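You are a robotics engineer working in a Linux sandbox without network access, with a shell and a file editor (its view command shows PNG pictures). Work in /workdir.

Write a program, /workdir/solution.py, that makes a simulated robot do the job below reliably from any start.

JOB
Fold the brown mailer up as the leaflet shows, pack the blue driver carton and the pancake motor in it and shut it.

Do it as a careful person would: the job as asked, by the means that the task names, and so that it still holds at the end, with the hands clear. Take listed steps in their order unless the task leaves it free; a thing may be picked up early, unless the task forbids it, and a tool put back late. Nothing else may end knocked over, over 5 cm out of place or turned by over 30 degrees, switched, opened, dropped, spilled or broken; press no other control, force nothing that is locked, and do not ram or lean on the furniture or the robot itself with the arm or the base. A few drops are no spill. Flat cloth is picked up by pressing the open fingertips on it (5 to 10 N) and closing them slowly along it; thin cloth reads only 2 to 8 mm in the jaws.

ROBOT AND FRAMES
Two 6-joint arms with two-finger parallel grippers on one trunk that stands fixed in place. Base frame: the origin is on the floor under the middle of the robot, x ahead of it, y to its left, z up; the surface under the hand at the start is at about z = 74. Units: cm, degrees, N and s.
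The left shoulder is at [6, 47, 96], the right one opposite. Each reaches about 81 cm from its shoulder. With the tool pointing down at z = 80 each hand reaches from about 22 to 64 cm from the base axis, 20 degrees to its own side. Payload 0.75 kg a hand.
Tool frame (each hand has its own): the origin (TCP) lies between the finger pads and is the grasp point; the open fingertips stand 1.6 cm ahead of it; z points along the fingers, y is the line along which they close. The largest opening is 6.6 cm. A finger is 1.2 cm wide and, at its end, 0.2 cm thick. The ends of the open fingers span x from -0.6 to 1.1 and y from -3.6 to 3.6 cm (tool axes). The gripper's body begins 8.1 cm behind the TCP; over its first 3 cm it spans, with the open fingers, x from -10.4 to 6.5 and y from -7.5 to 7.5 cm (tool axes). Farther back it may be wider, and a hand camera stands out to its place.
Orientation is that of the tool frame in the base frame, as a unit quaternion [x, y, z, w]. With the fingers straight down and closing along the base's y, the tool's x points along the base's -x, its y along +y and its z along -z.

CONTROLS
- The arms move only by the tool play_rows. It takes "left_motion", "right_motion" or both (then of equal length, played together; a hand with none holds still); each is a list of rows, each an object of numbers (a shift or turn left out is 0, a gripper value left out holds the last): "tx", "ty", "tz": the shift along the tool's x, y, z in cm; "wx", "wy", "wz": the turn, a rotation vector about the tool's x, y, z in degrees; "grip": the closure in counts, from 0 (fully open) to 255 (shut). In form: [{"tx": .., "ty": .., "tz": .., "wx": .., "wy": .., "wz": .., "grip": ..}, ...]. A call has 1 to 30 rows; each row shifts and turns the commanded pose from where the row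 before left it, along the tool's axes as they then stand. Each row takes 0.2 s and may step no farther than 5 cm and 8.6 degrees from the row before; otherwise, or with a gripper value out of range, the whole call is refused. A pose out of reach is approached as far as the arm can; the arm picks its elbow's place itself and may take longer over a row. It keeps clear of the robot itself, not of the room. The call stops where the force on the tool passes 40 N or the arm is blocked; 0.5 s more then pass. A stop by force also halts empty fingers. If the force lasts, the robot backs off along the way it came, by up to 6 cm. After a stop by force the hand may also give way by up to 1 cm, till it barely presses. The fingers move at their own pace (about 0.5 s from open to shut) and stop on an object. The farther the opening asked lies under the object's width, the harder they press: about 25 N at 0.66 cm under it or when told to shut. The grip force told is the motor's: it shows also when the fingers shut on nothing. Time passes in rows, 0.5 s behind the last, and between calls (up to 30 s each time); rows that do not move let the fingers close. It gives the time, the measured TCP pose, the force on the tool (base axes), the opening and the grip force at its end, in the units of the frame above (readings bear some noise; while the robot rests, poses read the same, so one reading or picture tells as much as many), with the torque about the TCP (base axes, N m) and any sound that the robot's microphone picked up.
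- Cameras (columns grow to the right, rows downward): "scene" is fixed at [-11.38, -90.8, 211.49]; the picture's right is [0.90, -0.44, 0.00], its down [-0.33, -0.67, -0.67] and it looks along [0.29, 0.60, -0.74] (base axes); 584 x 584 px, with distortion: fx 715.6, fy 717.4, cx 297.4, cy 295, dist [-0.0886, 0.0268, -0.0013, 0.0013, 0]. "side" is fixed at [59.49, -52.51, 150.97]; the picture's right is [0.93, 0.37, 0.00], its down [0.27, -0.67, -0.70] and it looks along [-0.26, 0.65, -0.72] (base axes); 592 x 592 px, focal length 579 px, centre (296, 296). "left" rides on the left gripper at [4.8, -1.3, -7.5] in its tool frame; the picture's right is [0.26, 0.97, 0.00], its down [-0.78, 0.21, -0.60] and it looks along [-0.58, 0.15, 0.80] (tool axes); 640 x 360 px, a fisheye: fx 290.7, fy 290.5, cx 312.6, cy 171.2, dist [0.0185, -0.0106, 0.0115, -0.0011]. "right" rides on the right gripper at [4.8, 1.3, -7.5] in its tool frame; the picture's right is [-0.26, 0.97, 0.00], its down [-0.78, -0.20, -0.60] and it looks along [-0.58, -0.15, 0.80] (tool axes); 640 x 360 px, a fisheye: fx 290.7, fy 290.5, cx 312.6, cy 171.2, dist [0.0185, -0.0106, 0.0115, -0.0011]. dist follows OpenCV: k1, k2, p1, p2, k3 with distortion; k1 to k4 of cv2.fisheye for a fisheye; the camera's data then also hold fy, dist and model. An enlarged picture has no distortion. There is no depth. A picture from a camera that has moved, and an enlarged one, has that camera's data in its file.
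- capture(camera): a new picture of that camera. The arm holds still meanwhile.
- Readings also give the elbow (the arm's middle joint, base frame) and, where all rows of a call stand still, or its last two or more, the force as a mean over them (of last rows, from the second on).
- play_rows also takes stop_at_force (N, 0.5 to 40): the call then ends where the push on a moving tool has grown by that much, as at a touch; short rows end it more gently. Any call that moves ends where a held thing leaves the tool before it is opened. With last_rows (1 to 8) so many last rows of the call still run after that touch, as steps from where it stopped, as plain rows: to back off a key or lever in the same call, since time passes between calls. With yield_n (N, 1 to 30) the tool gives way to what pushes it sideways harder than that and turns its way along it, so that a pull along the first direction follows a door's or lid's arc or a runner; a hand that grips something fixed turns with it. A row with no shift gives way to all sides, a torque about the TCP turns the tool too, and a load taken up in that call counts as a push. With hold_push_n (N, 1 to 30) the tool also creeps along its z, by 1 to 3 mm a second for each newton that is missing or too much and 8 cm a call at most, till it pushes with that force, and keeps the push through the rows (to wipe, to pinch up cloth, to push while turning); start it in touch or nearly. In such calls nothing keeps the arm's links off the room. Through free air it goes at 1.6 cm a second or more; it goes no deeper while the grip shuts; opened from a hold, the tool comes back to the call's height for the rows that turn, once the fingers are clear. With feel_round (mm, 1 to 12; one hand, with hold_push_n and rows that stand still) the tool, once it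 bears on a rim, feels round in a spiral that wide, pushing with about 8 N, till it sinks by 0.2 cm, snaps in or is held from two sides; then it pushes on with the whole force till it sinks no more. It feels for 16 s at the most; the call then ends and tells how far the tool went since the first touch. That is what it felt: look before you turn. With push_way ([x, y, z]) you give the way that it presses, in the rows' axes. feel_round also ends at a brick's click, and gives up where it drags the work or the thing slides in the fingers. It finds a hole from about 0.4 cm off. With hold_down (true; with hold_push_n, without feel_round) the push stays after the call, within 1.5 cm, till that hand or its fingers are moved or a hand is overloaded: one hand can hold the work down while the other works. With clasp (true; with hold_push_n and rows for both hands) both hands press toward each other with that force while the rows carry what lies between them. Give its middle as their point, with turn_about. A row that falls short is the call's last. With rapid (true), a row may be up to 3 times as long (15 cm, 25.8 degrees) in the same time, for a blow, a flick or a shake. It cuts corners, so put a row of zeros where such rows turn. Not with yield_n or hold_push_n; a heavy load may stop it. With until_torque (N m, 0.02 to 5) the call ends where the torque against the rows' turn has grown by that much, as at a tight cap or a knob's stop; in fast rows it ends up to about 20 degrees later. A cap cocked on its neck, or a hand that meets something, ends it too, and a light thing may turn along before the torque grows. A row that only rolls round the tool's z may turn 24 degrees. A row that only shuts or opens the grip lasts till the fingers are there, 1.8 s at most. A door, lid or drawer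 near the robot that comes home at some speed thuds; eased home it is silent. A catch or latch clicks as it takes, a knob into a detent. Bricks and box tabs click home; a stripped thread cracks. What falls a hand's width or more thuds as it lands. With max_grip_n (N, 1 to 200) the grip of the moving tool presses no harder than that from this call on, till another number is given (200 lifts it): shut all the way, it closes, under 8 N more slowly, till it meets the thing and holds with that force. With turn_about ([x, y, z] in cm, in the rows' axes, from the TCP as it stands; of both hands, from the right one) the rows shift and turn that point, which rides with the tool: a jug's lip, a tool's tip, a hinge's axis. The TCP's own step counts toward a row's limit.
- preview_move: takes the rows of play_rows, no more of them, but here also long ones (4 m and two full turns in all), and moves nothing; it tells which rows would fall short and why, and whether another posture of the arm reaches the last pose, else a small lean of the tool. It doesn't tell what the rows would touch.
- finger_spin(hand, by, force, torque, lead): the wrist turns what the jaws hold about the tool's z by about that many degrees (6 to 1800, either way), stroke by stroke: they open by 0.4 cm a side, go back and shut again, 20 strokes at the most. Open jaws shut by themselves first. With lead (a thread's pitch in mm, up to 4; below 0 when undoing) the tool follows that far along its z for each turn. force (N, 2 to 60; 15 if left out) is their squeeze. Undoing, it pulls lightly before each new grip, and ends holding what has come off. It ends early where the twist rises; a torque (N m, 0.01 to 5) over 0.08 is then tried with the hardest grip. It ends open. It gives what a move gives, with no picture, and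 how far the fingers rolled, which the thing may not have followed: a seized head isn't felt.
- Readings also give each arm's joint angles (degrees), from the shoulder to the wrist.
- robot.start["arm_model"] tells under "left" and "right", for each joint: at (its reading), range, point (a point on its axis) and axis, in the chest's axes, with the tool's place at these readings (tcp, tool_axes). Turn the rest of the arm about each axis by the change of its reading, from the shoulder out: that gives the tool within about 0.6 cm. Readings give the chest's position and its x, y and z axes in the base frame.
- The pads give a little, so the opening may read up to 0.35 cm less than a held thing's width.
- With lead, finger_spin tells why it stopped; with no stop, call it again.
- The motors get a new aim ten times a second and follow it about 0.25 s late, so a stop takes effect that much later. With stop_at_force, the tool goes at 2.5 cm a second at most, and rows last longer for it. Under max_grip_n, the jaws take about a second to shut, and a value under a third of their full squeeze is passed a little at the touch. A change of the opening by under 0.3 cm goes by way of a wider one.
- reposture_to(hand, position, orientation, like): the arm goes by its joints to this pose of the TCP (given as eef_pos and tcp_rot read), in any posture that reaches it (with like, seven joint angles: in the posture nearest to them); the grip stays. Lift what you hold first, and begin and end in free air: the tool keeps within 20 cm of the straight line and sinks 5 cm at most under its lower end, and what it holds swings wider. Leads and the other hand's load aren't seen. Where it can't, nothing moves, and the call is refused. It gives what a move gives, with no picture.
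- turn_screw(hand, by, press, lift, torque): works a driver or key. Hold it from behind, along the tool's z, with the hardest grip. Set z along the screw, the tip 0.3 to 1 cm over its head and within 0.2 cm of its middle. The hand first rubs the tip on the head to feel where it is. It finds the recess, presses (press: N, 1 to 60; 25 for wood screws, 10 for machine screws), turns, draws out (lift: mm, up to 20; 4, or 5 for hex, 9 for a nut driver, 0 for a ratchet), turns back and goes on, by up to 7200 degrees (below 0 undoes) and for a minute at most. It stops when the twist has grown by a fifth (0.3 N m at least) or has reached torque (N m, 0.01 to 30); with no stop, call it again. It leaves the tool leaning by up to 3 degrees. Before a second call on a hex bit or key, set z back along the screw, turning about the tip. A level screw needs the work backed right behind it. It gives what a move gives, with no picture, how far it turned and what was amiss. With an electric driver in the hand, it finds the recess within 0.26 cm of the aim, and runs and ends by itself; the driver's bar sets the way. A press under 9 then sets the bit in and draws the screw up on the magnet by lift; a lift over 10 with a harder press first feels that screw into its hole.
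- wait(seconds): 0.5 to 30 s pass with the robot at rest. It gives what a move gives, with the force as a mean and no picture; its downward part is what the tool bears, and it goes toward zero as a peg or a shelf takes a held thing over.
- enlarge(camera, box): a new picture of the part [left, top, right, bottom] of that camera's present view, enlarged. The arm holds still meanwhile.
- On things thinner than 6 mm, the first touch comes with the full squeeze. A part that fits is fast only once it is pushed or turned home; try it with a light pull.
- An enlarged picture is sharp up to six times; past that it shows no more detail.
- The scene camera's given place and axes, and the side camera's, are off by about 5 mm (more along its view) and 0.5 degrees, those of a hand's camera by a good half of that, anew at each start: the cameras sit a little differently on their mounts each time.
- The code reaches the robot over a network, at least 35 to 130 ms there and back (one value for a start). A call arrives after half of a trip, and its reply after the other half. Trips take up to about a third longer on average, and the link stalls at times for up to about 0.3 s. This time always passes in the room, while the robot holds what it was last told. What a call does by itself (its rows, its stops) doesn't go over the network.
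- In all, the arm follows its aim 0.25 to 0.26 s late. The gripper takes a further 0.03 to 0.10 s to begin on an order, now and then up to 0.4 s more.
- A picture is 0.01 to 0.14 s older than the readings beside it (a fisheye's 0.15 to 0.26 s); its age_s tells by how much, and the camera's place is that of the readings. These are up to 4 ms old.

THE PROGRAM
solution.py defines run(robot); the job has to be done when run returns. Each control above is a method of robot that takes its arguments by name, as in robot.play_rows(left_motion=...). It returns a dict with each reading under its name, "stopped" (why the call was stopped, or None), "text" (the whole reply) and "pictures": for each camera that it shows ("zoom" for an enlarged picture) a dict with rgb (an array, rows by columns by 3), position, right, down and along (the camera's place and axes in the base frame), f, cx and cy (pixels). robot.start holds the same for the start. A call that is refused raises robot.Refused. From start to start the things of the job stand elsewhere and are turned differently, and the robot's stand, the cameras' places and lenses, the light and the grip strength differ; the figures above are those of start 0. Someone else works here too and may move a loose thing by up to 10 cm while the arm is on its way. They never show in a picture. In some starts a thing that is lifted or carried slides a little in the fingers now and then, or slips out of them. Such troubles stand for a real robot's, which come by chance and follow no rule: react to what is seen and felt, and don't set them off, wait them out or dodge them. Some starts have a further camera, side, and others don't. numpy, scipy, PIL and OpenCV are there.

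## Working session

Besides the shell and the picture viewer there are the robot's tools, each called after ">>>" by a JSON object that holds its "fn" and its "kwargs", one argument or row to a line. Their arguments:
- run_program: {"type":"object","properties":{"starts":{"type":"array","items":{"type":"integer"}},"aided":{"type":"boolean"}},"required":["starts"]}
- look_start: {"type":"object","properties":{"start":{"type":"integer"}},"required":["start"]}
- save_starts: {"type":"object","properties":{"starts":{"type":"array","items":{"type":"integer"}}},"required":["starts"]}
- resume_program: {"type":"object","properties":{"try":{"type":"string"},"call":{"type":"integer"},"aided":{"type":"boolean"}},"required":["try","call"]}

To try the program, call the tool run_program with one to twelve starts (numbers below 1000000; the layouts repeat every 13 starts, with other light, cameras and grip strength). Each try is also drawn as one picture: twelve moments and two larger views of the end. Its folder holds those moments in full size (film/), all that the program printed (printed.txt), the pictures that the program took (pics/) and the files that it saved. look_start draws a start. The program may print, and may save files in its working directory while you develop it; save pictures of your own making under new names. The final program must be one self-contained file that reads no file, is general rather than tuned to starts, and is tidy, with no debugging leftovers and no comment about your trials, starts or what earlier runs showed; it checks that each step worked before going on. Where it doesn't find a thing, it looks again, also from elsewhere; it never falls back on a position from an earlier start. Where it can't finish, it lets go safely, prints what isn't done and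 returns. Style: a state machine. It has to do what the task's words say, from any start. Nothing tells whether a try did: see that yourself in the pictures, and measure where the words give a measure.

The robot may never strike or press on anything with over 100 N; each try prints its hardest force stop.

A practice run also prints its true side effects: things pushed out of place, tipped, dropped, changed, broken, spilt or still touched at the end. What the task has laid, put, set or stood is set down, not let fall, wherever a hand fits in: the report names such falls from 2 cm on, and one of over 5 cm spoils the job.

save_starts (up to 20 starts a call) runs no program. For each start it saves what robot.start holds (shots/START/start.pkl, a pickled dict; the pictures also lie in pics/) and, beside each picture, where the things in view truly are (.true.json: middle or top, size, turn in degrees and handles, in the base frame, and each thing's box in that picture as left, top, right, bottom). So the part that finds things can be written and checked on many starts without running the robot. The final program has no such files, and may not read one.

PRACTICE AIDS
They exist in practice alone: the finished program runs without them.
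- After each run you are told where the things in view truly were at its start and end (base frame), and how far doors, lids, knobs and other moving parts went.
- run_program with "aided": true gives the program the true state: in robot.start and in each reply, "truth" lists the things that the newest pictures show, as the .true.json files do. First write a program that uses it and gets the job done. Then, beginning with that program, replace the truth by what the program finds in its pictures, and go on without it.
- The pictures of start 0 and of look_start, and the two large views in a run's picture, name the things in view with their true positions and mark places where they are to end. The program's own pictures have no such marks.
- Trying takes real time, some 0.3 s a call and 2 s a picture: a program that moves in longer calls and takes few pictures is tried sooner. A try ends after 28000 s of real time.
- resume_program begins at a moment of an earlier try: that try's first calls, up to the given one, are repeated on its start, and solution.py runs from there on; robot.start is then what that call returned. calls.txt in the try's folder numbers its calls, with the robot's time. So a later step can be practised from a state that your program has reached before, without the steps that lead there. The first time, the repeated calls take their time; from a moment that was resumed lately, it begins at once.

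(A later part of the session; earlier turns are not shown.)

```bash
cd /workdir && cat src/40_job.py
```

```text
# ---------------------------------------------------------------- the handwork

INSIDE = tilt(20, 8, 90)
CARRY = tilt(0, 8, 180)


class Hands(Eyes):
    """Each method makes one fold or move and leaves the hands free of it; the state machine looks and judges."""

    def press(self, hand, point, attitude, force, tip=TIP):
        """Set the tip down from just above the point and bear on it. Gives the height at which it stands."""
        self.go(hand, self.way(hand, point + 0.7 * UP, attitude, tip), 2, free=True)
        self.go(hand, [self.way(hand, point, attitude, tip), self.way(hand, point, attitude, tip, push=-force * UP)], 0.4, rest=1)
        self.show(f'pressed {self.where(hand, tip)}', (hand,))  #D
        return self.where(hand, tip)[2]

    def lift(self, hands, by):
        goals = {hand: self.arms[hand].goal for hand in hands}
        self.move({hand: [Way(goal.p + 0.3 * UP, goal.R), Way(goal.p + by * UP, goal.R)] for hand, goal in goals.items()}, 1.5, free=True)
        self.holder = None if self.holder in hands else self.holder

    def hold(self, hand, spot, attitude, brace=0, above=9):
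        """Pin the card to the table with shut fingertips, braced by brace newtons along u."""
        self.travel({hand: self.way(hand, vec(*spot, above), attitude, grip=SHUT)})
        self.press(hand, vec(*spot, CARD), attitude, 15)
        if brace:
            self.go(hand, self.way(hand, (*spot, CARD), attitude, push=(brace, 0, -15)))
        self.holder = hand
        self.box.angles["floor"] = 0

    def enter(self, hand):
        """Pin the floor between the standing walls."""
        self.travel({hand: self.way(hand, (-1.2, 24, 13), INSIDE, grip=SHUT)})
        self.hold(hand, (-1.2, 3.3), INSIDE, above=11)

    def leave(self):
        hand, self.holder = self.holder, None
        u, v, _ = self.where(hand)
        self.go(hand, [self.way(hand, point, INSIDE) for point in ((u, v, 0.8), (u, v, 10), (-1.2, 24, 13))], free=True)

    def let_go(self):
        """Set down what a hand still carries, clear of the mailer. Then draw both hands out along their fingers and raise them."""
        thing, self.load, self.holder = self.load, None, None
        if thing and self.arms[thing.hand].gap > 1:
            u, v, _ = self.where(thing.hand)
            if abs(v) < 16:
                self.go(thing.hand, [self.way(thing.hand, (u, out, 9), CARRY) for out in (v, 24)], free=True)
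            self.put_aside(thing, self.arms[thing.hand].pose[0][:2])
        paths = {}
        for hand, arm in self.arms.items():
            p, R = arm.pose
            out = p - 9 * R[:, 2] * (p[2] < TABLE + 26)
            paths[hand] = [Way(p - back * R[:, 2], R, closure(min(WIDE, arm.gap + 1))) for back in (0.2, 0.4, 0.6)]
            paths[hand] += [Way(out, R), Way(vec(*out[:2], max(out[2], TABLE + 27)), R)]
        self.move(paths, 1.5, free=True, max_grip_n=200)

    def drag(self, place):
        """Slide the blank by fingertips pressed on both side flaps."""
        def both(*spots):
            return {hand: [self.way(hand, spot[hand], tilt(12, -3), grip=SHUT) for spot in spots] for hand in HANDS}

        def above(z):
            return dict.fromkeys(HANDS, vec(1.5, 19.5, CARD + z))

        self.travel(both(above(10)))
        self.move(both(above(0.7)), 2, free=True)
        self.move(both(above(0)), 0.4, rest=4, hold_push_n=6)
        stuck = {hand: vec(*self.where(hand)[:2], CARD) for hand in HANDS}
        start, steps = self.box.place, []
        for share in (0.25, 0.5, 0.75, 1):
            self.box.place = start + share * (place - start)
            steps.append(both(stuck))
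        self.move({hand: [step[hand][0] for step in steps] for hand in HANDS}, 0.35, rest=2, hold_push_n=6)
        beyond = {hand: stuck[hand] + np.clip(stuck[hand] - self.where(hand), -1.5, 1.5) * (1, 1, 0) for hand in HANDS}
        self.show(f'dragged {beyond["left"]-stuck["left"]} {beyond["right"]-stuck["right"]}')  #D
        self.move(both(beyond, beyond, beyond, stuck), 0.2, hold_push_n=6)
        self.lift(HANDS, 6)

    def shove(self, place):
        """Slide the folded box between fingertips that clasp its side walls."""
        def clasp(out, z=3.2, force=0):
            return {hand: self.claw(hand, 10 + out, z, 58, 0, inward=force) for hand in HANDS}

        self.travel(clasp(12, 11))
        self.move(clasp(1), 2, free=True)
        steps, start = [clasp(0), clasp(0, force=7)], self.box.place
        for share in (0.25, 0.5, 0.75, 1):
            self.box.place = start + share * (place - start)
            steps.append(clasp(0, force=7))
        self.move({hand: [step[hand] for step in steps + [clasp(0), clasp(1)]] for hand in HANDS}, 0.3)
        self.move(clasp(12, 11), free=True)

    def hook(self, hand, pivot, axis, edge, heading, follow, force):
        """Start a flat flap by friction: a fingertip slides along the table into its edge, pushes on it and goes up.

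        Gives the poses along the flap's arc, in which the hand turns with it for follow degrees.
        """
        pivot, outward, edge = vec(*pivot, 0), vec(cos(heading), sin(heading), 0), vec(*edge, 0)
        attitude, finger = turn(8 * np.cross(UP, outward)) @ tilt(spin=heading - 88), pad(WIDE)
        start = edge + 0.9 * outward

        def raised(angle, push, out=0):
            Q = turn(axis * angle)
            return self.way(hand, pivot + Q @ (edge + out * outward - pivot), turn(axis * min(angle, follow)) @ attitude, finger,
                            push=Q @ (min(1, angle / 15) * UP / 5 - outward) * push)

        self.travel({hand: self.way(hand, start + 5 * UP, attitude, finger, OPEN)})
        edge[2] = self.press(hand, start, attitude, 3, finger)
        self.go(hand, [self.way(hand, edge, attitude, finger, push=-down * UP - inward * outward)
                       for down, inward in ((4, 5), (4, 9), (12, 4), (7, force), (0, force))], 0.2)
        self.show(f'at edge {self.where(hand, finger)}', (hand,))  #D
        edge[:2] += outward[:2] * np.clip((self.where(hand, finger) - edge) @ outward, -0.3, 0.6)
        self.go(hand, raised(np.degrees(2 / np.linalg.norm(np.cross(axis, edge - pivot))), force), 0.25)
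        self.show(f'started {self.where(hand, finger)}', (hand,))  #D
        return raised

    def crease_back(self):
        """Bend the back wall a little, by the lid's wing, so that the lid stays off the table."""
        self.hold("right", (0, -0.5), tilt(25, 14), brace=3)
        raised = self.hook("left", (5.9, 0), PANELS["back"].axis, (22.65, 9.9), 19.5, 90, 8)
        self.go("left", [raised(a, 7) for a in (12, 18, 24, 29, 33)], 0.6, rest=12)
        self.show('top', ("left",))  #D
        self.go("left", [raised(24, 4), raised(14, 2), raised(10, 0, 1), raised(24, 0, 2)], 1.5, free=True)
        self.lift(["right"], 8)
        self.box.angles["back"] = 6

    def under_lid(self, angle, v=6.5, along=0):
        """The open left hand straddling the tuck's edge, on its way round the back wall's crease."""
        lean = [np.interp(angle, (0, 100, 150), ends) for ends in ((60, 60, 46), (0, 0, -28), (0, -80, -90))]
        point = vec(5.9 + 19.5 * cos(angle), v, 19.5 * sin(angle))
        return self.way("left", point, tilt(*lean), pad(WIDE), OPEN, along * vec(-sin(angle), 0, cos(angle)))

    def lift_lid(self, top):
        """Bend the back wall by the lid from below, while the other hand pins the floor."""
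        low = max(1.2, self.box.angles["back"] - 8)
        self.travel({"left": self.under_lid(low + 15, 15)})
        self.hold("right", (-1, 0), tilt(30, 8))
        self.go("left", [self.under_lid(low, 11), self.under_lid(low)], 1.5, free=True)
        self.go("left", [self.under_lid(a, along=1.3) for a in np.linspace(low + 10, top, 6)], 2, rest=10)
        self.go("left", [self.under_lid(a) for a in np.linspace(top - 10, 0.75 * top - 23, 4)], 2, free=True)
        self.box.angles["back"] = 0.65 * (top - 27)

    def deepen_back(self):
        self.lift_lid(51)
        self.go("left", [self.under_lid(10), self.under_lid(10, 13)], 2, free=True)
        self.lift(HANDS, 8)

    def raise_front(self):
        """Pressing the raised lid down rocks the blank's front off the table; a finger goes under and brings the wall round."""
        hand, finger = "right", pad(-WIDE)

        def arc(angle, r, along=0):
            attitude = tilt(np.interp(angle, (70, 150), (6, 28)), np.interp(angle, (0, 40, 100, 150), (20, 22, 10, 2)), -90)
            return self.way(hand, vec(-5.9 - r * cos(angle), 7, r * sin(angle)), attitude, finger, OPEN, along * vec(sin(angle), 0, cos(angle)))

        bend, front = self.box.angles["back"], self.box.angles["front"]
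        spot, attitude = vec(3, -3, CARD), tilt(40, -14)
        if front < 20:
            self.travel({hand: arc(20, 7.6), "left": self.way("left", (14, 2, 3 + 9 * sin(bend)), tilt(15, 5), grip=SHUT)})
            self.go("left", self.way("left", (14, 2, 1 + 8 * sin(bend)), tilt(15, 5)), free=True)
            self.go("left", [self.way("left", (14, 2, CARD), tilt(15, 5), push=-f * UP) for f in (0, 6)], 0.6)
            reach = 6.2 - 8.4 * sin(min(bend, 13) - 2.3)
            self.go(hand, [arc(3, 6.6), arc(3, reach)], 1, rest=1)
            self.show(f'under {self.where(hand, finger)}')  #D
            self.lift(["left"], 6)
            self.go("left", self.way("left", spot + 5 * UP, attitude))
            start = [arc(8, min(reach, 5.3), 3), arc(22, 5.1, 4), arc(40, 5.1, 4)]
        else:
            self.travel({hand: arc(front - 15, 10), "left": self.way("left", spot + 9 * UP, attitude, grip=SHUT)})
            start = [arc(front - 15, 5.2), arc(front, 5.2, 3)]
        self.go("left", self.way("left", spot + 1.5 * UP, attitude), free=True)
        self.go("left", [self.way("left", spot, attitude, push=-8 * UP), self.way("left", spot, attitude, push=(-2, 0, -15))], 0.4)
        self.go(hand, start, 0.5)
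        self.go(hand, [arc(a, 5.2, 4.5) for a in np.linspace(max(55, front + 10), 130, 7)], 1)
        self.go(hand, [arc(139, 5.2, 6), arc(147, 5.2, 8)], 0.5)
        self.call("wait", seconds=5)
        self.show(f'bent {self.where(hand, finger)}')  #D
        self.go(hand, [arc(a, 5.2) for a in (140, 125, 110, 95, 80, 72)] + [arc(76, 11)], 1.2, free=True)
        self.lift(["left"], 8)
        self.box.angles.update({"floor": 14, "back": 15, "front": 86, "left front ear": -20, "right front ear": -20})

    def pin_flap(self):
        self.hold("right", (0, 15), tilt(45))

    def raise_back(self):
        """Carry the lid over. The holding hand has to make room for it on the way."""
        hand, arc, bend = "left", self.under_lid, self.box.angles["back"]
        if bend < 25:
            self.lift_lid(66)
            self.lift(["right"], 2)
            self.go("right", self.way("right", (0, 15, 2), tilt(45)), free=True)
            self.press("right", vec(0, 15, CARD), tilt(45), 15)
            self.holder = "right"
        else:
            self.travel({hand: arc(bend + 7, 15)})
            self.go(hand, [arc(bend - 8, 11), arc(bend - 8)], 1.5, free=True)
            self.pin_flap()
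        self.go(hand, [arc(a, along=min(1.3, (a - 30) / 30)) for a in np.linspace(max(35, bend), 100, 7)], 2)
        self.go(hand, [arc(a, along=1.4) for a in np.linspace(110, 146, 5)], 2)
        self.call("wait", seconds=5)
        self.show('over')  #D
        self.go(hand, [arc(a) for a in np.linspace(135, 72, 7)] + [arc(72, 19)], 3, free=True)
        self.box.angles.update(back=76, lid=4)

    def overbend_back(self):
        """Press the back wall far over from behind, so that it springs back no farther than upright."""
        hand = "left"

        def arc(angle, force=0, r=5.4, v=2):
            lean = [np.interp(angle, (75, 100, 150), ends) for ends in ((25, 25, 10), (-56, -42, -20))]
            point = self.box.spot("back", 5.9 + r, v, -CARD / 2, back=angle)
            slope = np.interp(angle, (80, 135), (35, 80))
            return self.way(hand, point, tilt(*lean, -30), grip=SHUT, push=-force * vec(cos(slope), 0, sin(slope)))

        bend = self.box.angles["back"]
        if not self.holder:
            self.pin_flap()
        self.travel({hand: [self.way(hand, (6, 24, 20), tilt(25, -20, -40), grip=SHUT), arc(bend - 18, 0, 15, 20)]})
        self.go(hand, [arc(bend - 18, 0, 15), arc(bend - 16)], 3, free=True)
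        self.go(hand, [arc(a, f) for a, f in ((85, 1), (100, 3), (115, 4), (130, 6))], 0.6)
        self.go(hand, [arc(a, f) for a, f in ((140, 10), (152, 14))], 0.4)
        self.call("wait", seconds=5)
        self.show(f'over {self.where(hand)}')  #D
        self.go(hand, [arc(a, f) for a, f in ((140, 3), (125, 1), (110, 0), (95, 0), (72, 0))], 0.8)
        self.go(hand, [arc(65, 0, 15), arc(65, 0, 15, 20)], 3, free=True)
        self.travel({hand: self.way(hand, (6, 24, 20), tilt(25, -20, -40))})
        self.lift(["right"], 6)
        self.box.angles.update({"back": 84, "left back ear": -12, "right back ear": -12})

    def fold_ear(self, hand, wall):
        """Sweep an ear round with shut fingers, well past the square, so that it stays about square."""
        ear, m, u = f"left {wall} ear", *((1, 8.6) if wall == "back" else (-1, -9.6))

        def arc(angle, along=0, clear=0, aside=0):
            point, ahead = (self.box.spot(ear, u, 13.8, z, **{ear: angle}) for z in (-CARD, 1 - CARD))
            push = along * (ahead - point)
            point += clear * vec(m * cos(max(0, angle)), sin(max(0, angle)), 0) + aside * vec(0, 1, 0.25)
            attitude = tilt(61, np.interp(angle, (0, 60, 150), (-2, 8, 17)), -72) if m > 0 else tilt(63, -12, -85)
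            return self.way(hand, point, attitude, grip=SHUT, push=push)

        start = self.box.angles[f"{hand} {wall} ear"]
        clear = 2 - 1.3 * sin(min(0, start))
        self.travel({hand: arc(start, 0, clear, 8)})
        self.go(hand, arc(start, 0, clear), 2, free=True)
        self.go(hand, [arc(a, 1.7) for a in np.linspace(start + 8, 152, 11)], 1)
        self.call("wait", seconds=4)
        self.show('bent')  #D
        self.go(hand, [arc(130), arc(105), arc(80), arc(72, aside=1), arc(72, aside=10)], 2, free=True)
        self.box.angles[f"{hand} {wall} ear"] = 86

    def crease_side(self, hand):
        """Bend the inner wall up a little, so that a finger can get under the side flap."""
        raised = self.hook(hand, (0, 16.48), vec(1, 0, 0), (0.4, 23.0), 90, 0, 12)
        self.go(hand, [raised(24, 12), raised(34, 12), raised(44, 11), raised(53, 10)], 0.25, rest=8)
        self.show('top', (hand,))  #D
        self.go(hand, [raised(42, 8), raised(30, 4), raised(28, 0, 1), raised(35, 0, 6)], 0.6, free=True)
        self.box.angles[hand + " inner"] = 24

    def square(self, hand, wall):
        """Nudge a wall upright again from outside, the back one by the lid's wing: folding its ears has opened it."""
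        m, r, v, attitude, over = (1, 13.3, 12, tilt(70, -15), 96) if wall == "back" else (-1, 4.5, 8.4, tilt(50), 90)

        def arc(angle, v=v):
            return self.way(hand, (m * (6.5 + r * cos(angle)), v, r * sin(angle)), attitude, grip=SHUT)

        start, station = min(65, self.box.angles[wall] - 18), self.way(hand, (m * 9, 21, 9), attitude, grip=SHUT)
        self.travel({hand: station})
        self.go(hand, [arc(start, v + 5), arc(start)], 3, free=True)
        self.go(hand, [arc(start + 15), arc(over)], r / 8, rest=2)
        self.go(hand, [arc(80), arc(65)], r / 10)
        self.go(hand, [arc(60, v + 5), station], 3, free=True)
        self.box.angles[wall] = 87

    def claw(self, hand, v, z, out=62, gap=3.2, down=0, inward=0):
        """The hand that works on a side wall from outside; v and z place its upper finger."""
        return self.way(hand, (-0.6, v, z), tilt(out, 6), pad(-gap), closure(gap), vec(0, -inward, -down))

    def roll_side(self, hand):
        """One hand raises the side flap and backs it, the other rolls the inner wall down till its tabs click."""
        roller = other(hand)

        def outside(*pose, **push):
            return self.claw(hand, *pose, **push)

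        def inside(v, z, outward=0, down=0):
            return self.way(roller, (-0.9, -v, z), tilt(29, 9, 90), TIP + (0.5, 0, 0), push=(0, -outward, -down))

        if self.box.angles[hand + " outer"] < 30:
            before = outside(24.3, 1.3, 50, 0)
            rising = [outside(v, z, out, 0) for v, z, out in ((21.7, 0.9, 50), (20.4, 2.2, 50), (18.7, 1.4, 50), (17.4, 3.6, 55), (15.9, 5.9, 58))]
            rising += [outside(13.3, 7.9), outside(10, 9), outside(7.6, 8.6)]
        else:
            before = outside(17, 7, gap=5.2)
            rising = [outside(v, z, gap=5.2) for v, z in ((12.7, 7), (10, 8.4), (7.7, 9))]
        self.travel({hand: outside(26, 10, 50, 0)})
        self.go(hand, before, 2, free=True)
        self.go(hand, rising + [outside(8.2, 7.3, down=5)], 0.8)
        self.peek('up')  #D
        self.holder = None
        self.go(roller, [self.way(roller, (-1.2, 3.3, z), INSIDE) for z in (0.6, 4)] + [inside(0, 10), inside(6.2, 9.8)], 2, free=True)
        self.move({hand: [outside(8.2, 7.3, down=5), outside(8.2, 7, down=8), outside(8.3, 6.9, down=8, inward=2),
                          outside(8.3, 6.9, down=8, inward=5), outside(8.3, 6.9, down=5, inward=8)],
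                   roller: [inside(6.2, 6.5, 0, 3), inside(6.3, 4.8, 1, 3), inside(7.2, 3.1, 2, 3), inside(8.3, 2.1, 5, 3), inside(9, 1.5, 8, 3)]},
                  0.4, rest=3)
        self.move({hand: outside(8.3, 6.9, down=3, inward=5), roller: inside(9, 0.75, 6, 15)}, 0.3, rest=3)
        self.peek('rolled')  #D
        self.go(hand, [outside(8.6, 7.8), outside(11, 9), outside(11, 9, gap=0)], 1.5)
        self.seat_side(hand, 58, [inside(9, 1.3, 4), inside(9, 1.3, 10)])
        self.go(roller, [inside(8.4, 1), inside(6.5, 2), inside(2, 9), self.way(roller, (-1.2, 4, 13), INSIDE), self.way(roller, (-1.2, 24, 14), INSIDE)], 2, free=True)
        self.seat_side(hand, 50)
        self.box.angles.update({hand + " outer": 90, hand + " top": 93, hand + " inner": 86, hand + " front ear": 90, hand + " back ear": 90})

    def seat_side(self, hand, out, nudge=()):
        """Press on the wall's top, which drives the tabs into the floor. Till they click, the other hand nudges the wall's foot."""
        def pressing(*forces):
            return [self.claw(hand, 8.6, 6.8, out, 0, down) for down in forces]

        self.go(hand, self.claw(hand, 8.6, 8, out, 0), 1.5, free=True)
        self.go(hand, pressing(10, 25), 0.4, rest=10)
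        for _ in range(2):
            if nudge and self.heard.count("click") < 2:
                self.show('no click')  #D
                self.move({hand: pressing(12, 9), other(hand): nudge}, 0.3, rest=3)
                self.go(hand, pressing(25), 0.4, rest=8)
        self.show('seated')  #D
        self.go(hand, [self.claw(hand, v, z, out, 0) for v, z in ((8.6, 7.2), (10, 9), (22, 11))], 2, free=True)

    def pick(self, thing, place):
        """Take a close look at the thing, grip it across its width and raise it a little."""
        hand = thing.hand
        for _ in range(4):
            seen = find(self.downward(hand, place, 25), thing)
            print("hover", thing.name, place, seen)  #D
            if seen is not None and np.linalg.norm(seen[:2] - place[:2]) < 3.5:
                break
            place = self.search(thing) if seen is None else seen
        else:
            raise Trouble(f"the {thing.name} isn't seen from close by")
        R = rz(seen[2] + 180) @ CARRY

        def over(z, grip=None):
            return Way(vec(*seen[:2], TABLE + z) - R @ TIP, R, grip)

        self.travel({hand: over(4, OPEN)})
        self.go(hand, over(0.4), 1.2, rest=1)
        if self.arms[hand].pose[0][2] > over(1.1).p[2]:
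            raise Trouble(f"a finger came down on the {thing.name}")
        self.load = thing
        self.go(hand, over(0.4, SHUT), rest=4, max_grip_n=20)
        self.check_grip(thing)
        self.go(hand, over(2.4), 1, free=True)
        self.check_grip(thing)

    def check_grip(self, thing):
        print("gap", self.arms[thing.hand].gap)  #D
        if not -0.6 < self.arms[thing.hand].gap - thing.width < 0.3:
            raise Trouble(f"the {thing.name} isn't held well")

    def put_aside(self, thing, at):
        hand, R = thing.hand, rz(180) @ CARRY
        self.go(hand, [Way(vec(*at, TABLE + z) - R @ TIP, R) for z in (2.4, 0.4)], 2)
        self.load = None
        self.go(hand, self.arms[hand].goal._replace(grip=OPEN), rest=2)
        self.go(hand, Way(self.arms[hand].goal.p + 10 * UP, R), free=True, max_grip_n=200)

    def put_in(self, thing):
        """Set the thing down in this hand's half of the mailer."""
        hand = thing.hand

        def at(v, z, grip=None):
            return self.way(hand, (-0.4, v, z), CARRY, grip=grip)

        self.travel({hand: at(27, 3)})
        self.check_grip(thing)
        self.go(hand, [at(17, 9), at(3.2, 9)], 3, free=True)
        self.go(hand, at(3.2, CARD + 0.45), 1.5)
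        self.show(f'down {self.arms[hand].gap}', (hand,))  #D
        self.load = None
        self.go(hand, at(3.2, CARD + 0.45, closure(thing.width + 0.8)), rest=3)
        self.go(hand, [at(3.2, 3), at(3.2, 9.5), at(24, 12)], 3, free=True, max_grip_n=200)

    def on_lid(self, v, ahead, r=8.0):
        """The point r up the lid and ahead of its middle plane."""
        return self.box.spot("lid", 12.23 + r, v, ahead)

    def straddle(self, hand, first, second, attitude):
        """The pose with one pad's end at the first point and the other plumb with the second, leaning like attitude."""
        z, span = attitude[:, 2], second - first
        span[2] = -span[:2] @ z[:2] / z[2]
        y = unit(span) * np.sign(span @ attitude[:, 1])
        gap = min(WIDE, np.linalg.norm(span))
        return self.way(hand, first + unit(span) * gap / 2, np.column_stack([np.cross(y, z), y, z]), grip=closure(gap))

    def turn_wings(self):
        """Both hands at once: one finger backs the lid from the front while the other brings the wing round."""
        def turning(hand, angle, up=0):
            v, ahead, back = (np.interp(angle, (0, 60, 108), ends) for ends in ((7.0, 6.4, 5.2), (0.7, 0.8, 0.7), (25, 33, 33)))
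            second = self.box.spot("left wing", 20.23, 12.7, np.interp(angle, (0, 80), (-1.3, -0.6)), left_wing=angle)
            pose = self.straddle(hand, self.on_lid(v, ahead + max(0, -angle / 25)), second, tilt(10, back, 20))
            return pose._replace(p=pose.p + up * UP)

        def both(*steps):
            return {hand: [turning(hand, *step) for step in steps] for hand in HANDS}

        self.travel({hand: self.way(hand, (-1, 22, 26), tilt(0, 20, -15), grip=OPEN) for hand in HANDS})
        self.move(both((-18, 11), (-18,)), 2, free=True)
        self.move(both((0,), (20,), (40,), (60,), (80,), (95,), (108,)), 0.6)
        self.call("wait", seconds=3)
        self.peek('turned')  #D
        self.move(both((90,), (70,), (50,), (35,), (35, 11)), 1.5, free=True)
        self.box.angles.update({hand + " wing": 56 for hand in HANDS})

    def pinch_wings(self):
        """Squeeze each wing far over against the lid, so that it springs back no farther than square."""
        def pinching(hand, angle, slack=0, out=0):
            second = self.box.spot("left wing", 19.5, 12.7, np.interp(angle, (90, 150), (-0.6, -0.15)), left_wing=angle) + (-slack, out, 0.8 * out)
            first = vec(self.on_lid(0, np.interp(angle, (90, 120), (-0.8, -0.15)), 7.3)[0], *second[1:])
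            return self.straddle(hand, first, second, tilt(45, 0, 90))

        def both(*steps):
            return {hand: [pinching(hand, *step) for step in steps] for hand in HANDS}

        start = min(58, *(self.box.angles[hand + " wing"] - 12 for hand in HANDS))
        self.travel(both((start, 0, 12)))
        self.move(both((start,)), 2, free=True)
        self.move(both((70,), (90,), (110,), (130,), (145,), (160,)), 0.6)
        self.call("wait", seconds=5)
        self.peek('pinched')  #D
        self.move(both((160, 0.8), (140, 0.4), (120, 0.4), (100, 0.4), (85, 0.4), (80, 3)), 0.4, rest=3)
        self.peek('opened')  #D
        self.move(both((80, 3, 12)), 2, free=True)
        self.box.angles.update({hand + " wing": 92 for hand in HANDS})

    def behind(self, hand, off=0, v=5.5, force=0):
        """Shut fingertips behind the back wall, so that the mailer can't slide away."""
        return self.way(hand, self.box.spot("back", 11, v, -0.5 - off), tilt(48, -32), grip=SHUT, push=(-force, 0, 0))

    def crease_tuck(self):
        """Pinch the tuck from above and turn it about its crease."""
        hand, stop = HANDS
        upright, start = self.box.angles["back"] + self.box.angles["lid"] - 90, self.box.angles["tuck"]

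        def turned(angle, gap=0, push=0, off=0):
            point = self.box.spot("tuck", 23.65 + 1.2, -3.5, tuck=angle)
            return self.way(hand, point, ry(-angle - upright) @ tilt(22, 0, -90), grip=closure(gap), push=(push, 0, -push / 2), off=off)

        self.travel({stop: self.behind(stop, 2, 22)})
        self.travel({hand: turned(start, 4, off=8)})
        self.move({hand: turned(start, 4), stop: [self.behind(stop, 1.5), self.behind(stop)]}, 2, free=True)
        self.go(hand, turned(start), rest=3)
        self.move({hand: [turned(a, push=3) for a in np.linspace(start + 15, 98, 6)], stop: self.behind(stop, force=2)}, 1)
        self.call("wait", seconds=4)
        self.peek('turned')  #D
        self.move({hand: [turned(75, push=2), turned(52)], stop: self.behind(stop)}, 1.5)
        self.go(hand, [turned(52, 3), turned(50, 3, off=1), turned(50, 3, off=8)], 1.5, free=True)
        self.go(stop, [self.behind(stop, 2), self.behind(stop, 2, 22)], free=True)
        self.box.angles["tuck"] = 51

    def tuck_in(self):
        """Press the tuck in with one finger, pinch it against the lid, and carry both over till the tuck is behind the front wall."""
        (hand, stop), v = HANDS, -3.5

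        def corner(lid, tuck, slack=WIDE, along=0, ahead=0, up=0):
            """along pushes toward the lid's crease, ahead round it."""
            attitude = tilt(np.interp(lid, (10, 50), (26, 18)), np.interp(lid, (5, 60), (-6, 25)), -90)
            front = self.box.spot("tuck", 23.65 + np.interp(tuck, (70, 105), (4.3, 3.6)), v, -0.25, lid=lid, tuck=tuck)
            crease, below, lower = (self.box.spot("lid", u, v, z, lid=lid) for u, z in ((23.65, -0.15), (23.65, 0.85), (22.65, -0.15)))
            across, below = attitude[:, 1], below - crease
            gap = min(WIDE, (crease - front) @ below / (across @ below) + slack)
            return self.way(hand, front + across * gap / 2 + up * UP, attitude, grip=closure(gap), push=along * (lower - crease) + ahead * below)

        def both(*steps):
            poses = [corner(*step) for step in steps]
            return {hand: poses, stop: [self.behind(stop, 0, 4.5, max(1, pose.push @ self.box.axes[:, 0])) for pose in poses]}

        def on_top(lid, r, back, gap, down):
            """The rear finger on the lid; as the hand rights itself, the front one rises clear of the front wall."""
            return self.way(hand, self.box.spot("lid", 12.23 + r, v, -0.15, lid=lid), tilt(18, back, -90), pad(gap), closure(gap), -down * UP)

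        lid, tuck = self.box.angles["lid"], self.box.angles["tuck"]
        self.travel({stop: self.behind(stop, 2, 22)})
        self.travel({hand: corner(lid, tuck, up=6)})
        self.move({hand: corner(lid, tuck, up=1), stop: [self.behind(stop, 1.5), self.behind(stop)]}, 2, free=True)
        self.move(both((lid, tuck), *[(lid, a, WIDE, np.interp(a, (tuck, tuck + 40), (1, 6))) for a in np.linspace(tuck + 8, 110, 5)]), 0.5, rest=2)
        self.peek('pressed in')  #D
        self.move(both((lid, 110, 0.6, 6), (lid + 2, 113, -0.3, 5)), 0.3, rest=2)
        self.peek('pinched')  #D
        self.box.angles["back"] = 90
        self.move(both(*[(a, 113, -0.4, np.interp(a, (30, 60), (5, 2.5)), 2) for a in np.linspace(lid + 6, 70, 7)]), 0.5, rest=1)
        self.peek('70')  #D
        self.move({hand: [on_top(71, 7, 12, 4.7, 3), on_top(72, 7.2, 2, 5.2, 3), on_top(74, 7.4, 0, 6, 3)], stop: self.behind(stop, 1.5)}, 0.3)
        self.peek('righted')  #D
        self.go(hand, [on_top(78, 7.6, 0, WIDE, 4), on_top(88, 7.6, 2, WIDE, 9)], 0.4, rest=4)
        self.peek('88')  #D
        self.go(stop, self.behind(stop, 2, 22), free=True)
        self.lift([hand], 10)
        self.box.angles.update(lid=85, tuck=92)

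    def press_lid(self):
        hand = "left"

        def on_top(lid, force=0, up=0):
            return self.way(hand, self.box.spot("lid", 21.8, 0, -0.15, lid=lid) + up * UP, tilt(18, 10, -90), grip=SHUT, push=-force * UP)

        lid = self.box.angles["lid"]
        self.travel({hand: on_top(lid, up=5)})
        self.go(hand, on_top(lid, up=1), 2, free=True)
        self.go(hand, [on_top(lid, 3), on_top(87, 8), on_top(91, 13)], 0.4, rest=10)
        self.show('lid')  #D
        self.lift([hand], 10)
        self.box.angles.update(lid=90, tuck=89)
```

```bash
cd /workdir && cat src/30_sight.py
```

```text
# ---------------------------------------------------------------- seeing the mailer

def ramp(x, zero, one):
    return np.clip((x - zero) / (one - zero), 0, 1)


def grid(*ranges):
    return np.stack(np.meshgrid(*ranges, indexing="ij"), -1).reshape(-1, len(ranges))


def dot(a, b):
    return (a * b).sum(-1)


def units(v):
    return v / (np.linalg.norm(v, axis=-1, keepdims=True) + 1e-9)


class View:
    """A picture, its camera, and maps that tell card from table and from what is neither, such as the robot."""

    def __init__(self, shot):
        self.shot = shot
        self.told = vec(*shot["position"]), np.column_stack([shot["right"], shot["down"], shot["along"]])
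        self.eye, self.axes = self.told
        self.rgb = cv2.GaussianBlur(shot["rgb"].astype(np.float32), (0, 0), 0.8)
        red, blue = self.rgb[..., 0], self.rgb[..., 2]
        warmth = (red - blue) / (red + blue + 20)
        spots = self.project(grid(np.arange(20, 62.0), np.arange(-42, 50.0), [TABLE]))
        level = self.read(blue, spots)
        self.white = max(40, np.percentile(level[level > 0], 90)) if (level > 0).sum() > 20 else 255
        self.warmth = warmth - (np.median(self.read(warmth, spots)[level >= self.white]) if (level >= self.white).any() else 0)
        shade = 0.06 * ramp(red / self.white, 0.95, 0.75)  # shadows take on some of the card's colour
        self.card = ramp(self.warmth - shade, 0.065, 0.115) * ramp(red / self.white, 0.12, 0.2)
        self.table = (1 - ramp(self.warmth, 0.05, 0.1)) * ramp(blue / self.white, 0.35, 0.5)
        self.tone = blue / self.white
        self.bare = self.table * ramp(self.tone, 0.56, 0.66)

    def project(self, points):
        shot = self.shot
        x, y, z = np.moveaxis((points - self.eye) @ self.axes, -1, 0)
        if shot.get("model") == "fisheye":
            r = np.hypot(x, y) + 1e-9
            angle = np.minimum(np.arctan2(r, z), 1.4)
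            scale = angle * np.polyval([*shot["dist"][::-1], 1], angle ** 2) / r
            x, y = x * scale, y * scale
        else:
            x, y = x / np.maximum(z, 0.01), y / np.maximum(z, 0.01)
            if "dist" in shot:
                k1, k2, p1, p2, k3 = shot["dist"]
                r2 = np.minimum(x * x + y * y, 1.5)
                g = np.polyval([k3, k2, k1, 1], r2)
                x, y = x * g + 2 * p1 * x * y + p2 * (r2 + 2 * x * x), y * g + p1 * (r2 + 2 * y * y) + 2 * p2 * x * y
        return np.stack([shot["f"] * x + shot["cx"], shot.get("fy", shot["f"]) * y + shot["cy"]], -1)

    @staticmethod
    def read(image, pixels):
        """The image's values at these pixels; 0 outside it."""
        flat = np.clip(pixels, -9, 9999).astype(np.float32).reshape(-1, 2)
        rows = np.resize(flat, (len(flat) // 1000 + 1, 1000, 2))
        return cv2.remap(image, rows, None, cv2.INTER_LINEAR).ravel()[:len(flat)].reshape(pixels.shape[:-1])


class Cut:
    """The flat blank as a raster of panel numbers, with points along its edges and over its faces."""

    def __init__(self):
        self.raster = np.full((500, 500), -1, np.int16)
        for k, panel in enumerate(PANELS.values()):
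            cv2.fillPoly(self.raster, [np.round((panel.outline[:, ::-1] * 10 + (249.5, 149.5)) * 16).astype(np.int32)], k, shift=4)
        names = list(PANELS)
        self.parent = np.array([names.index(panel.parent or "floor") for panel in PANELS.values()])
        self.moves = np.eye(len(names), dtype=bool)
        for k in range(1, len(names)):
            self.moves[:, k] |= self.moves[:, self.parent[k]]
        rows = []
        for k, panel in enumerate(PANELS.values()):
            corners = np.c_[panel.outline, np.zeros(len(panel.outline))]
            sense = np.sign(np.cross(corners, np.roll(corners, -1, 0))[:, 2].sum())
            for a, b in zip(corners, np.roll(corners, -1, 0)):
                count = int(np.linalg.norm(b - a) / 0.9)
                for share in (np.arange(count) + 0.5) / max(1, count):
                    point, out = a + share * (b - a), sense * np.cross(unit(b - a), UP)
                    beside = self.panel_at(point + 0.14 * out)
                    crease = k > 0 and beside == self.parent[k] and abs(out @ panel.axis) < 0.1
                    if crease or beside < 0 or self.parent[beside] != k:
                        rows.append((k, crease, *point, *out))
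        rows = np.array(rows, float)
        self.owner, self.crease, self.point, self.out = rows[:, 0].astype(int), rows[:, 1] > 0, rows[:, 2:5], rows[:, 5:8]
        face = grid(np.arange(-11.6, 29, 1.3), np.arange(-22.1, 23, 1.3), [0])
        self.face = face[np.all([self.panel_at(face + (du, dv, 0)) >= 0 for du, dv in grid((-0.4, 0.4), (-0.4, 0.4))], 0)]
        self.face_owner = self.panel_at(self.face)

    def panel_at(self, points):
        return self.raster[np.clip(points[..., 0] * 10 + 150, 0, 499).astype(int), np.clip(points[..., 1] * 10 + 250, 0, 499).astype(int)]


CUT = Cut()
Edges = namedtuple("Edges", "owner point along across free dark")


class Shape:
    """The mailer in one state, ready to be compared with pictures."""

    def __init__(self, box):
        self.R, self.t = map(np.array, zip(*box.frames().values()))
        R, k = self.R[CUT.owner], CUT.owner
        self.point = np.einsum("nij,nj->ni", R, CUT.point) + self.t[k]
        self.out, self.normal, self.parent_normal = np.einsum("nij,nj->ni", R, CUT.out), R[:, :, 2], self.R[CUT.parent[k], :, 2]
        self.along = np.cross(self.normal, self.out)
        self.keep = ~CUT.crease | (dot(self.normal, self.parent_normal) < cos(30))
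        self.face = np.einsum("nij,nj->ni", self.R[CUT.face_owner], CUT.face) + self.t[CUT.face_owner]

    def hits(self, eye, points):
        """For each panel and each line of sight, how many cm before the point it goes through the panel; NaN if it doesn't."""
        start, rays = np.einsum("kji,kj->ki", self.R, eye - self.t)[:, None], (points - eye) @ self.R
        share = -start[..., 2] / (rays[..., 2] + 1e-9)
        hit = (CUT.panel_at(start + share[..., None] * rays) == np.arange(len(self.R))[:, None]) & (share > 0)
        return np.where(hit, (1 - share) * np.linalg.norm(points - eye, axis=1), np.nan)

    def edges(self, eye):
        """The edges that an eye sees. free: against the table. dark: the cut face shows."""
        k, crease = CUT.owner[self.keep], CUT.crease[self.keep]
        point, along, out, normal, other = (a[self.keep] for a in (self.point, self.along, self.out, self.normal, self.parent_normal))
        ray = units(point - eye)
        across = units(np.cross(ray, along))
        across *= np.sign(dot(across, out) + 1e-9)[:, None]
        beyond, here = np.split(self.hits(eye, np.vstack([point + 0.3 * across, point])), 2, axis=1)
        rows = np.arange(len(k))
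        here[k, rows] = beyond[k, rows] = np.nan
        fold = crease & ~np.isnan(beyond[CUT.parent[k], rows])
        here[CUT.parent[k[crease]], rows[crease]] = beyond[CUT.parent[k[crease]], rows[crease]] = np.nan
        seen = ~((beyond > 0.1) | (here > 0.1)).any(0) & (np.abs(dot(ray, along)) < 0.95)
        corner = -np.sign(dot(normal, ray))[:, None] * (normal + other) / np.maximum(0.6, 1 + dot(normal, other))[:, None]
        swell = np.where(fold, dot(corner, across), np.where(crease, 1, np.abs(dot(normal, across))))
        free, dark = ~fold & np.isnan(beyond).all(0), ~crease & (dot(out, ray) < -0.35)
        return Edges(*(a[seen] for a in (k, point + CARD / 2 * swell[:, None] * across, along, across, free, dark)))


def match(view, edges, reach):
    """How far off each edge the picture shows one (cm), how clearly (0 to 1), whether it could show, and the cm per pixel."""
    at, across, along = (view.project(edges.point + 0.1 * way) for way in (0, edges.across, edges.along))
    across, along = 10 * (across - at), 10 * (along - at)
    pixel = 1 / np.maximum(1, np.linalg.norm(across, axis=1))
    step = np.maximum(0.7 * np.median(pixel), reach / 14) if len(pixel) else 1
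    count, probe = int(reach / step) + 1, int(np.ceil(0.5 / step))
    offsets = step * np.arange(-count - probe, count + probe + 1)
    line = at[:, None] + offsets[:, None] * across[:, None]
    tone = sum(view.read(view.tone, line + share * along[:, None]) for share in (-0.22, 0, 0.22)) / 3
    card, table = view.read(view.card, line), view.read(view.table, line)
    known = np.minimum(*(np.minimum(1, card[:, i] + view.read(view.bare, line[:, i])) for i in (count, count + 2 * probe)))

    def shifted(values, by):
        return values[:, probe + by:len(offsets) - probe + by]

    rise = shifted(tone, 1) - shifted(tone, -1)
    within = np.maximum(shifted(card, -probe), shifted(card, -(probe + 1) // 2))
    contrast = np.where((edges.free | edges.dark)[:, None], rise, np.abs(rise)) / (shifted(tone, 1) + shifted(tone, -1) + 0.2)
    valid = within * np.where(edges.free[:, None], np.maximum(shifted(table, probe), 0.4 * shifted(card, probe)), shifted(card, probe))
    offsets = offsets[probe:-probe]
    clear = np.maximum(0, contrast) * valid
    clear *= np.pad((clear[:, 1:-1] >= clear[:, :-2]) & (clear[:, 1:-1] >= clear[:, 2:]), ((0, 0), (1, 1)))
    clear = np.tanh(clear / 0.07) * np.exp(-(offsets / reach) ** 2)
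    best, rows = np.clip(clear.argmax(1), 1, len(offsets) - 2), np.arange(len(at))
    a, b, c = (np.abs(rise[rows, best + i]) for i in (-1, 0, 1))
    offset = offsets[best] + step * np.clip((a - c) / np.minimum(2 * (a - 2 * b + c), -1e-6), -1, 1)
    return offset, clear[rows, best], known, pixel


def moved_by(hinges):
    """Which panels these creases move."""
    return CUT.moves[[HINGES.index(name) for name in hinges]].any(0)


def shares(eye, edges, offset, clear):
    """Edges that lie one behind the other share the one line that the picture shows there."""
    hit, share = clear > 0.2, np.ones(len(clear))
    sight, across, along = (a[hit].astype(np.float32) for a in (edges.point + offset[:, None] * edges.across - eye, edges.across, edges.along))
    far, rays = np.linalg.norm(sight, axis=1), units(sight)
    way = np.cross(rays, across)
    i, j = np.nonzero(np.abs((far[:, None] * np.cross(way, rays)) @ rays.T) < 0.12)
    overlap = 1 - np.abs(dot(way[i], rays[j])) * far[i] / (0.9 * np.abs(dot(way, along))[i] + 1e-6)
    same = np.maximum(0, overlap) * (np.abs(dot(across[i], across[j])) > 0.95)
    share[hit] = clear[hit] / np.maximum(clear[hit], np.bincount(i, same * clear[hit][j], len(far)))
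    return share


def agreement(views, box):
    """For each panel: how many edge points the pictures bear out, how many they could, and how many points of card lie where none is."""
    shape, total = Shape(box), np.zeros((len(PANELS), 3))
    for view in views:
        edges = shape.edges(view.eye)
        offset, clear, known, _ = match(view, edges, 0.45)
        worth = np.where(edges.free, 1.5, 1) * shares(view.eye, edges, offset, clear)
        np.add.at(total[:, :2], edges.owner, worth[:, None] * np.c_[clear, np.maximum(clear, known)])
        np.add.at(total[:, 2], CUT.face_owner, np.maximum(view.read(view.bare, view.project(shape.face)), shape.face[:, 2] < TABLE - 0.5))
    return total


def merits(views, box):
    return agreement(views, box) @ (1.2, -0.4, -1)


def locate(views, box, span, swivel, unsure=()):
    """Slide and turn the mailer over the table till its outline fits, from coarse to fine."""
    box, sure = box.copy(), ~moved_by(unsure)
    while span > 0.5:
        count = int(np.clip(span / 1.5, 4, 8))
        step = span / count
        trials = grid(*[np.linspace(-span, span, 2 * count + 1)] * 2, np.linspace(-swivel, swivel, 2 * int(np.ceil(swivel / step / 3)) + 1))
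        turns, centre, shape = Rotation.from_euler("z", trials[:, 2], degrees=True).as_matrix(), box.point(0, 0, 0), Shape(box)
        votes = -0.05 * np.abs(trials / (step, step, 3 * step)).sum(1)
        for view in views:
            edges = shape.edges(view.eye)
            point, across = (a[edges.free & sure[edges.owner]][::1 + (step > 1)] for a in (edges.point, edges.across))
            sides = np.vstack([point - max(step, 0.4) * across, point + max(step, 0.4) * across]) - centre
            pixels = view.project(sides @ turns.transpose(0, 2, 1) + (centre + trials * (1, 1, 0))[:, None])
            inside, outside = np.split(view.read(view.card - view.table, pixels), 2, axis=1)
            votes += (inside - outside).sum(1)
        box.place += trials[votes.argmax()]
        span, swivel = 1.5 * step, min(swivel, 6 * step)
    return box


def scan(views, box, name, loose):
    """The state in which this crease, and the loose ones that hang on it, fit best."""
    panel, moved = PANELS[name], moved_by([name])
    later = [other for other, hangs in zip(HINGES, moved) if hangs and other != name and other in loose]
    states = [box]
    if name in loose:
        lever = np.linalg.norm(np.cross(panel.axis, CUT.point[moved[CUT.owner]] - panel.pivot), axis=1).max()
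        angles = np.sort(np.r_[box.angles[name], np.arange(*loose[name], np.degrees(0.5 / max(lever, 5)))])
        table, cost = np.array([merits(views, box.copy(**{name: a})) for a in angles]), np.abs(angles - box.angles[name]) / 12
        alone = table[:, ~moved_by(later)].sum(1) - cost
        peaks = [i for i in np.argsort(-alone) if alone[i] >= max(alone.max() - 12, alone[max(0, i - 1):i + 2].max())]
        states = [box.copy(**{name: angles[i]}) for i in {np.argmax(table.sum(1) - cost), *peaks[:2 * bool(later)]}]
    for child in HINGES:
        if PANELS[child].parent == name and later:
            states = [scan(views, state, child, loose) for state in states]
    return likeliest(views, states, box)


def likeliest(views, states, expected):
    def score(state):
        return merits(views, state).sum() - sum(abs(state.angles[name] - expected.angles[name]) for name in HINGES) / 12

    return max(states, key=score) if len(states) > 1 else states[0]


def track(views, box, loose, span=2.5, swivel=7):
    """The mailer's state in these pictures. loose: the creases that may have moved far, with their limits."""
    unsure = [name for name in loose if name != "floor"]
    guess = max(box, locate(views, box, span, swivel, unsure), key=lambda state: merits(views, state)[~moved_by(unsure)].sum())
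    doubt = {name: 3 if name in loose else 0.01 if name == "floor" else 1 for name in HINGES}
    state = refine(views, scan(views, guess, "floor", loose), doubt)
    near = {name: np.clip(state.angles[name] + vec(-12, 12), *loose[name]) for name in unsure}
    return refine(views, scan(views, state, "floor", near), doubt)


def settle(equations, doubt, reaches):
    """Robust least squares on edge offsets. equations(x, reach) gives slopes, offsets, their spreads and weights."""
    x = np.zeros(len(doubt))
    for reach in reaches:
        slopes, offset, spread, clear = equations(x, reach)
        spread, step = np.hypot(spread, reach / 6), np.zeros(len(x))
        for _ in range(4):
            weight = clear * (clear > 0.25) / spread ** 2 / (1 + ((offset - slopes @ step) / spread) ** 2 / 2)
            information = slopes.T @ (slopes * weight[:, None]) + np.diag(doubt ** -2.0)
            step = np.linalg.solve(information, slopes.T @ (weight * offset) - x / doubt ** 2)
        x = x + step
    return x, np.linalg.inv(information)


def refine(views, box, doubt):
    """Fit the mailer's place and creases to the edges. doubt: degrees for each crease."""
    def state(x):
        return Mailer(*box.place + x[:3], {name: box.angles[name] + d for name, d in zip(HINGES, x[3:])})

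    def equations(x, reach):
        shape, parts = Shape(state(x)), []
        axes = np.array([R @ panel.axis for R, panel in zip(shape.R, PANELS.values())])
        pivots = np.array([R @ panel.pivot for R, panel in zip(shape.R, PANELS.values())]) + shape.t
        for i, view in enumerate(views):
            edges = shape.edges(view.eye)
            offset, clear, _, pixel = match(view, edges, reach)
            turning = np.radians(dot(np.cross(axes[:, None], edges.point - pivots[:, None]), edges.across)) * CUT.moves[:, edges.owner]
            slip = np.zeros((len(offset), 2 * len(views)))
            slip[:, 2 * i:2 * i + 2] = edges.across @ view.axes[:, :2]
            yawing = np.radians(np.cross(edges.point - box.point(0, 0, 0), edges.across)[:, 2])
            parts.append((np.c_[edges.across[:, :2], yawing, turning.T, slip], offset - slip @ x[3 + len(HINGES):],
                          np.hypot(0.04, 0.5 * pixel) * np.where(edges.free, 1, 2), clear))
        return map(np.concatenate, zip(*parts))

    x, _ = settle(equations, np.r_[0.5, 0.5, 2, [doubt[name] for name in HINGES], np.full(2 * len(views), 0.015)], (0.8, 0.6, 0.45, 0.35))
    return state(x)


def aim(view, box, doubt=vec(1.5, 1.5, 1.5, 4, 4, 4)):
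    """Correct a camera's pose by the flat blank, which lies at box. Gives the covariance of that pose."""
    seen = locate([view], box, 7, 9)
    Q = rz(box.place[2] - seen.place[2])
    to_blank = view.eye - box.point(0, 0, 0)
    moved = box.point(0, 0, 0) + Q @ (view.eye - seen.point(0, 0, 0))
    swing = np.degrees(np.cross(unit(moved - box.point(0, 0, 0)), unit(to_blank)))
    eye, axes, shape = view.eye, turn(swing) @ Q @ view.axes, Shape(box)

    def equations(x, reach):
        view.eye, view.axes = eye + x[:3], turn(x[3:]) @ axes
        edges = shape.edges(view.eye)
        offset, clear, _, pixel = match(view, edges, reach)
        slopes = -np.c_[edges.across, np.radians(np.cross(edges.point - view.eye, edges.across))]
        return slopes, offset, np.hypot(0.03, 0.5 * pixel), clear * edges.free

    x, covariance = settle(equations, doubt, (2, 1.5, 1, 0.7, 0.5, 0.35, 0.35))
    view.eye, view.axes = eye + x[:3], turn(x[3:]) @ axes
    return covariance


# ---------------------------------------------------------------- seeing the things to pack

Thing = namedtuple("Thing", "name hand length width parking")
MOTOR = Thing("pancake motor", "right", 4.8, 4.8, (47, -34))
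CARTON = Thing("driver carton", "left", 7.2, 4.6, (42, 47))
THICK = 1.8


def find(view, thing):
    """The thing's place and turn if the picture shows all of it lying flat, else None."""
    red, green = view.rgb[..., 0], view.rgb[..., 1]
    if thing is CARTON:
        mark = body = ramp(-view.warmth, 0.2, 0.3)
    else:
        mark = ramp((red - green) / (red + green + 20), 0.12, 0.18)
        body = np.maximum(mark, (1 - view.card) * ramp(view.tone, 0.36, 0.26))
    step, corner = 0.125, vec(18, -48)
    pixels = view.project(grid(np.arange(corner[0], 64, step), np.arange(corner[1], 66, step), [TABLE + THICK / 2]).reshape(368, -1, 3))
    body, mark = (view.read(body, pixels) > 0.5).astype(np.uint8), view.read(mark, pixels)
    body = cv2.morphologyEx(body, cv2.MORPH_CLOSE, cv2.getStructuringElement(cv2.MORPH_ELLIPSE, (9, 9)))
    for hole in cv2.findContours(body, cv2.RETR_LIST, cv2.CHAIN_APPROX_SIMPLE)[0]:
        if cv2.contourArea(hole) * step ** 2 < 20:
            cv2.drawContours(body, [hole], -1, 1, -1)
    body = cv2.morphologyEx(body, cv2.MORPH_OPEN, cv2.getStructuringElement(cv2.MORPH_ELLIPSE, (7, 7) if thing is MOTOR else (3, 3)))
    found = []
    for contour in cv2.findContours(body, cv2.RETR_LIST, cv2.CHAIN_APPROX_SIMPLE)[0]:
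        rectangle = cv2.minAreaRect(contour)
        column, row = rectangle[0]
        at = corner + step * vec(row, column)
        smear = THICK * np.linalg.norm(at - view.eye[:2]) / (view.eye[2] - TABLE)
        excess = step * np.sort(rectangle[1]) - (thing.width, thing.length)
        colour = mark[max(0, int(row) - 14):int(row) + 15, max(0, int(column) - 14):int(column) + 15].mean()
        if -0.5 < excess.min() and excess.max() < 0.6 + smear and colour > 0.01 and body[int(row), int(column)] \
                and cv2.contourArea(contour) * step ** 2 > 0.65 * thing.width * thing.length:
            corners = cv2.boxPoints(rectangle)
            dy, dx = max(corners[1] - corners[0], corners[2] - corners[1], key=np.linalg.norm)
            found.append((colour, *at, 0 if thing is MOTOR else wrap(2 * np.degrees(np.arctan2(dy, dx))) / 2))
    return vec(*max(found)[1:]) if found else None
```

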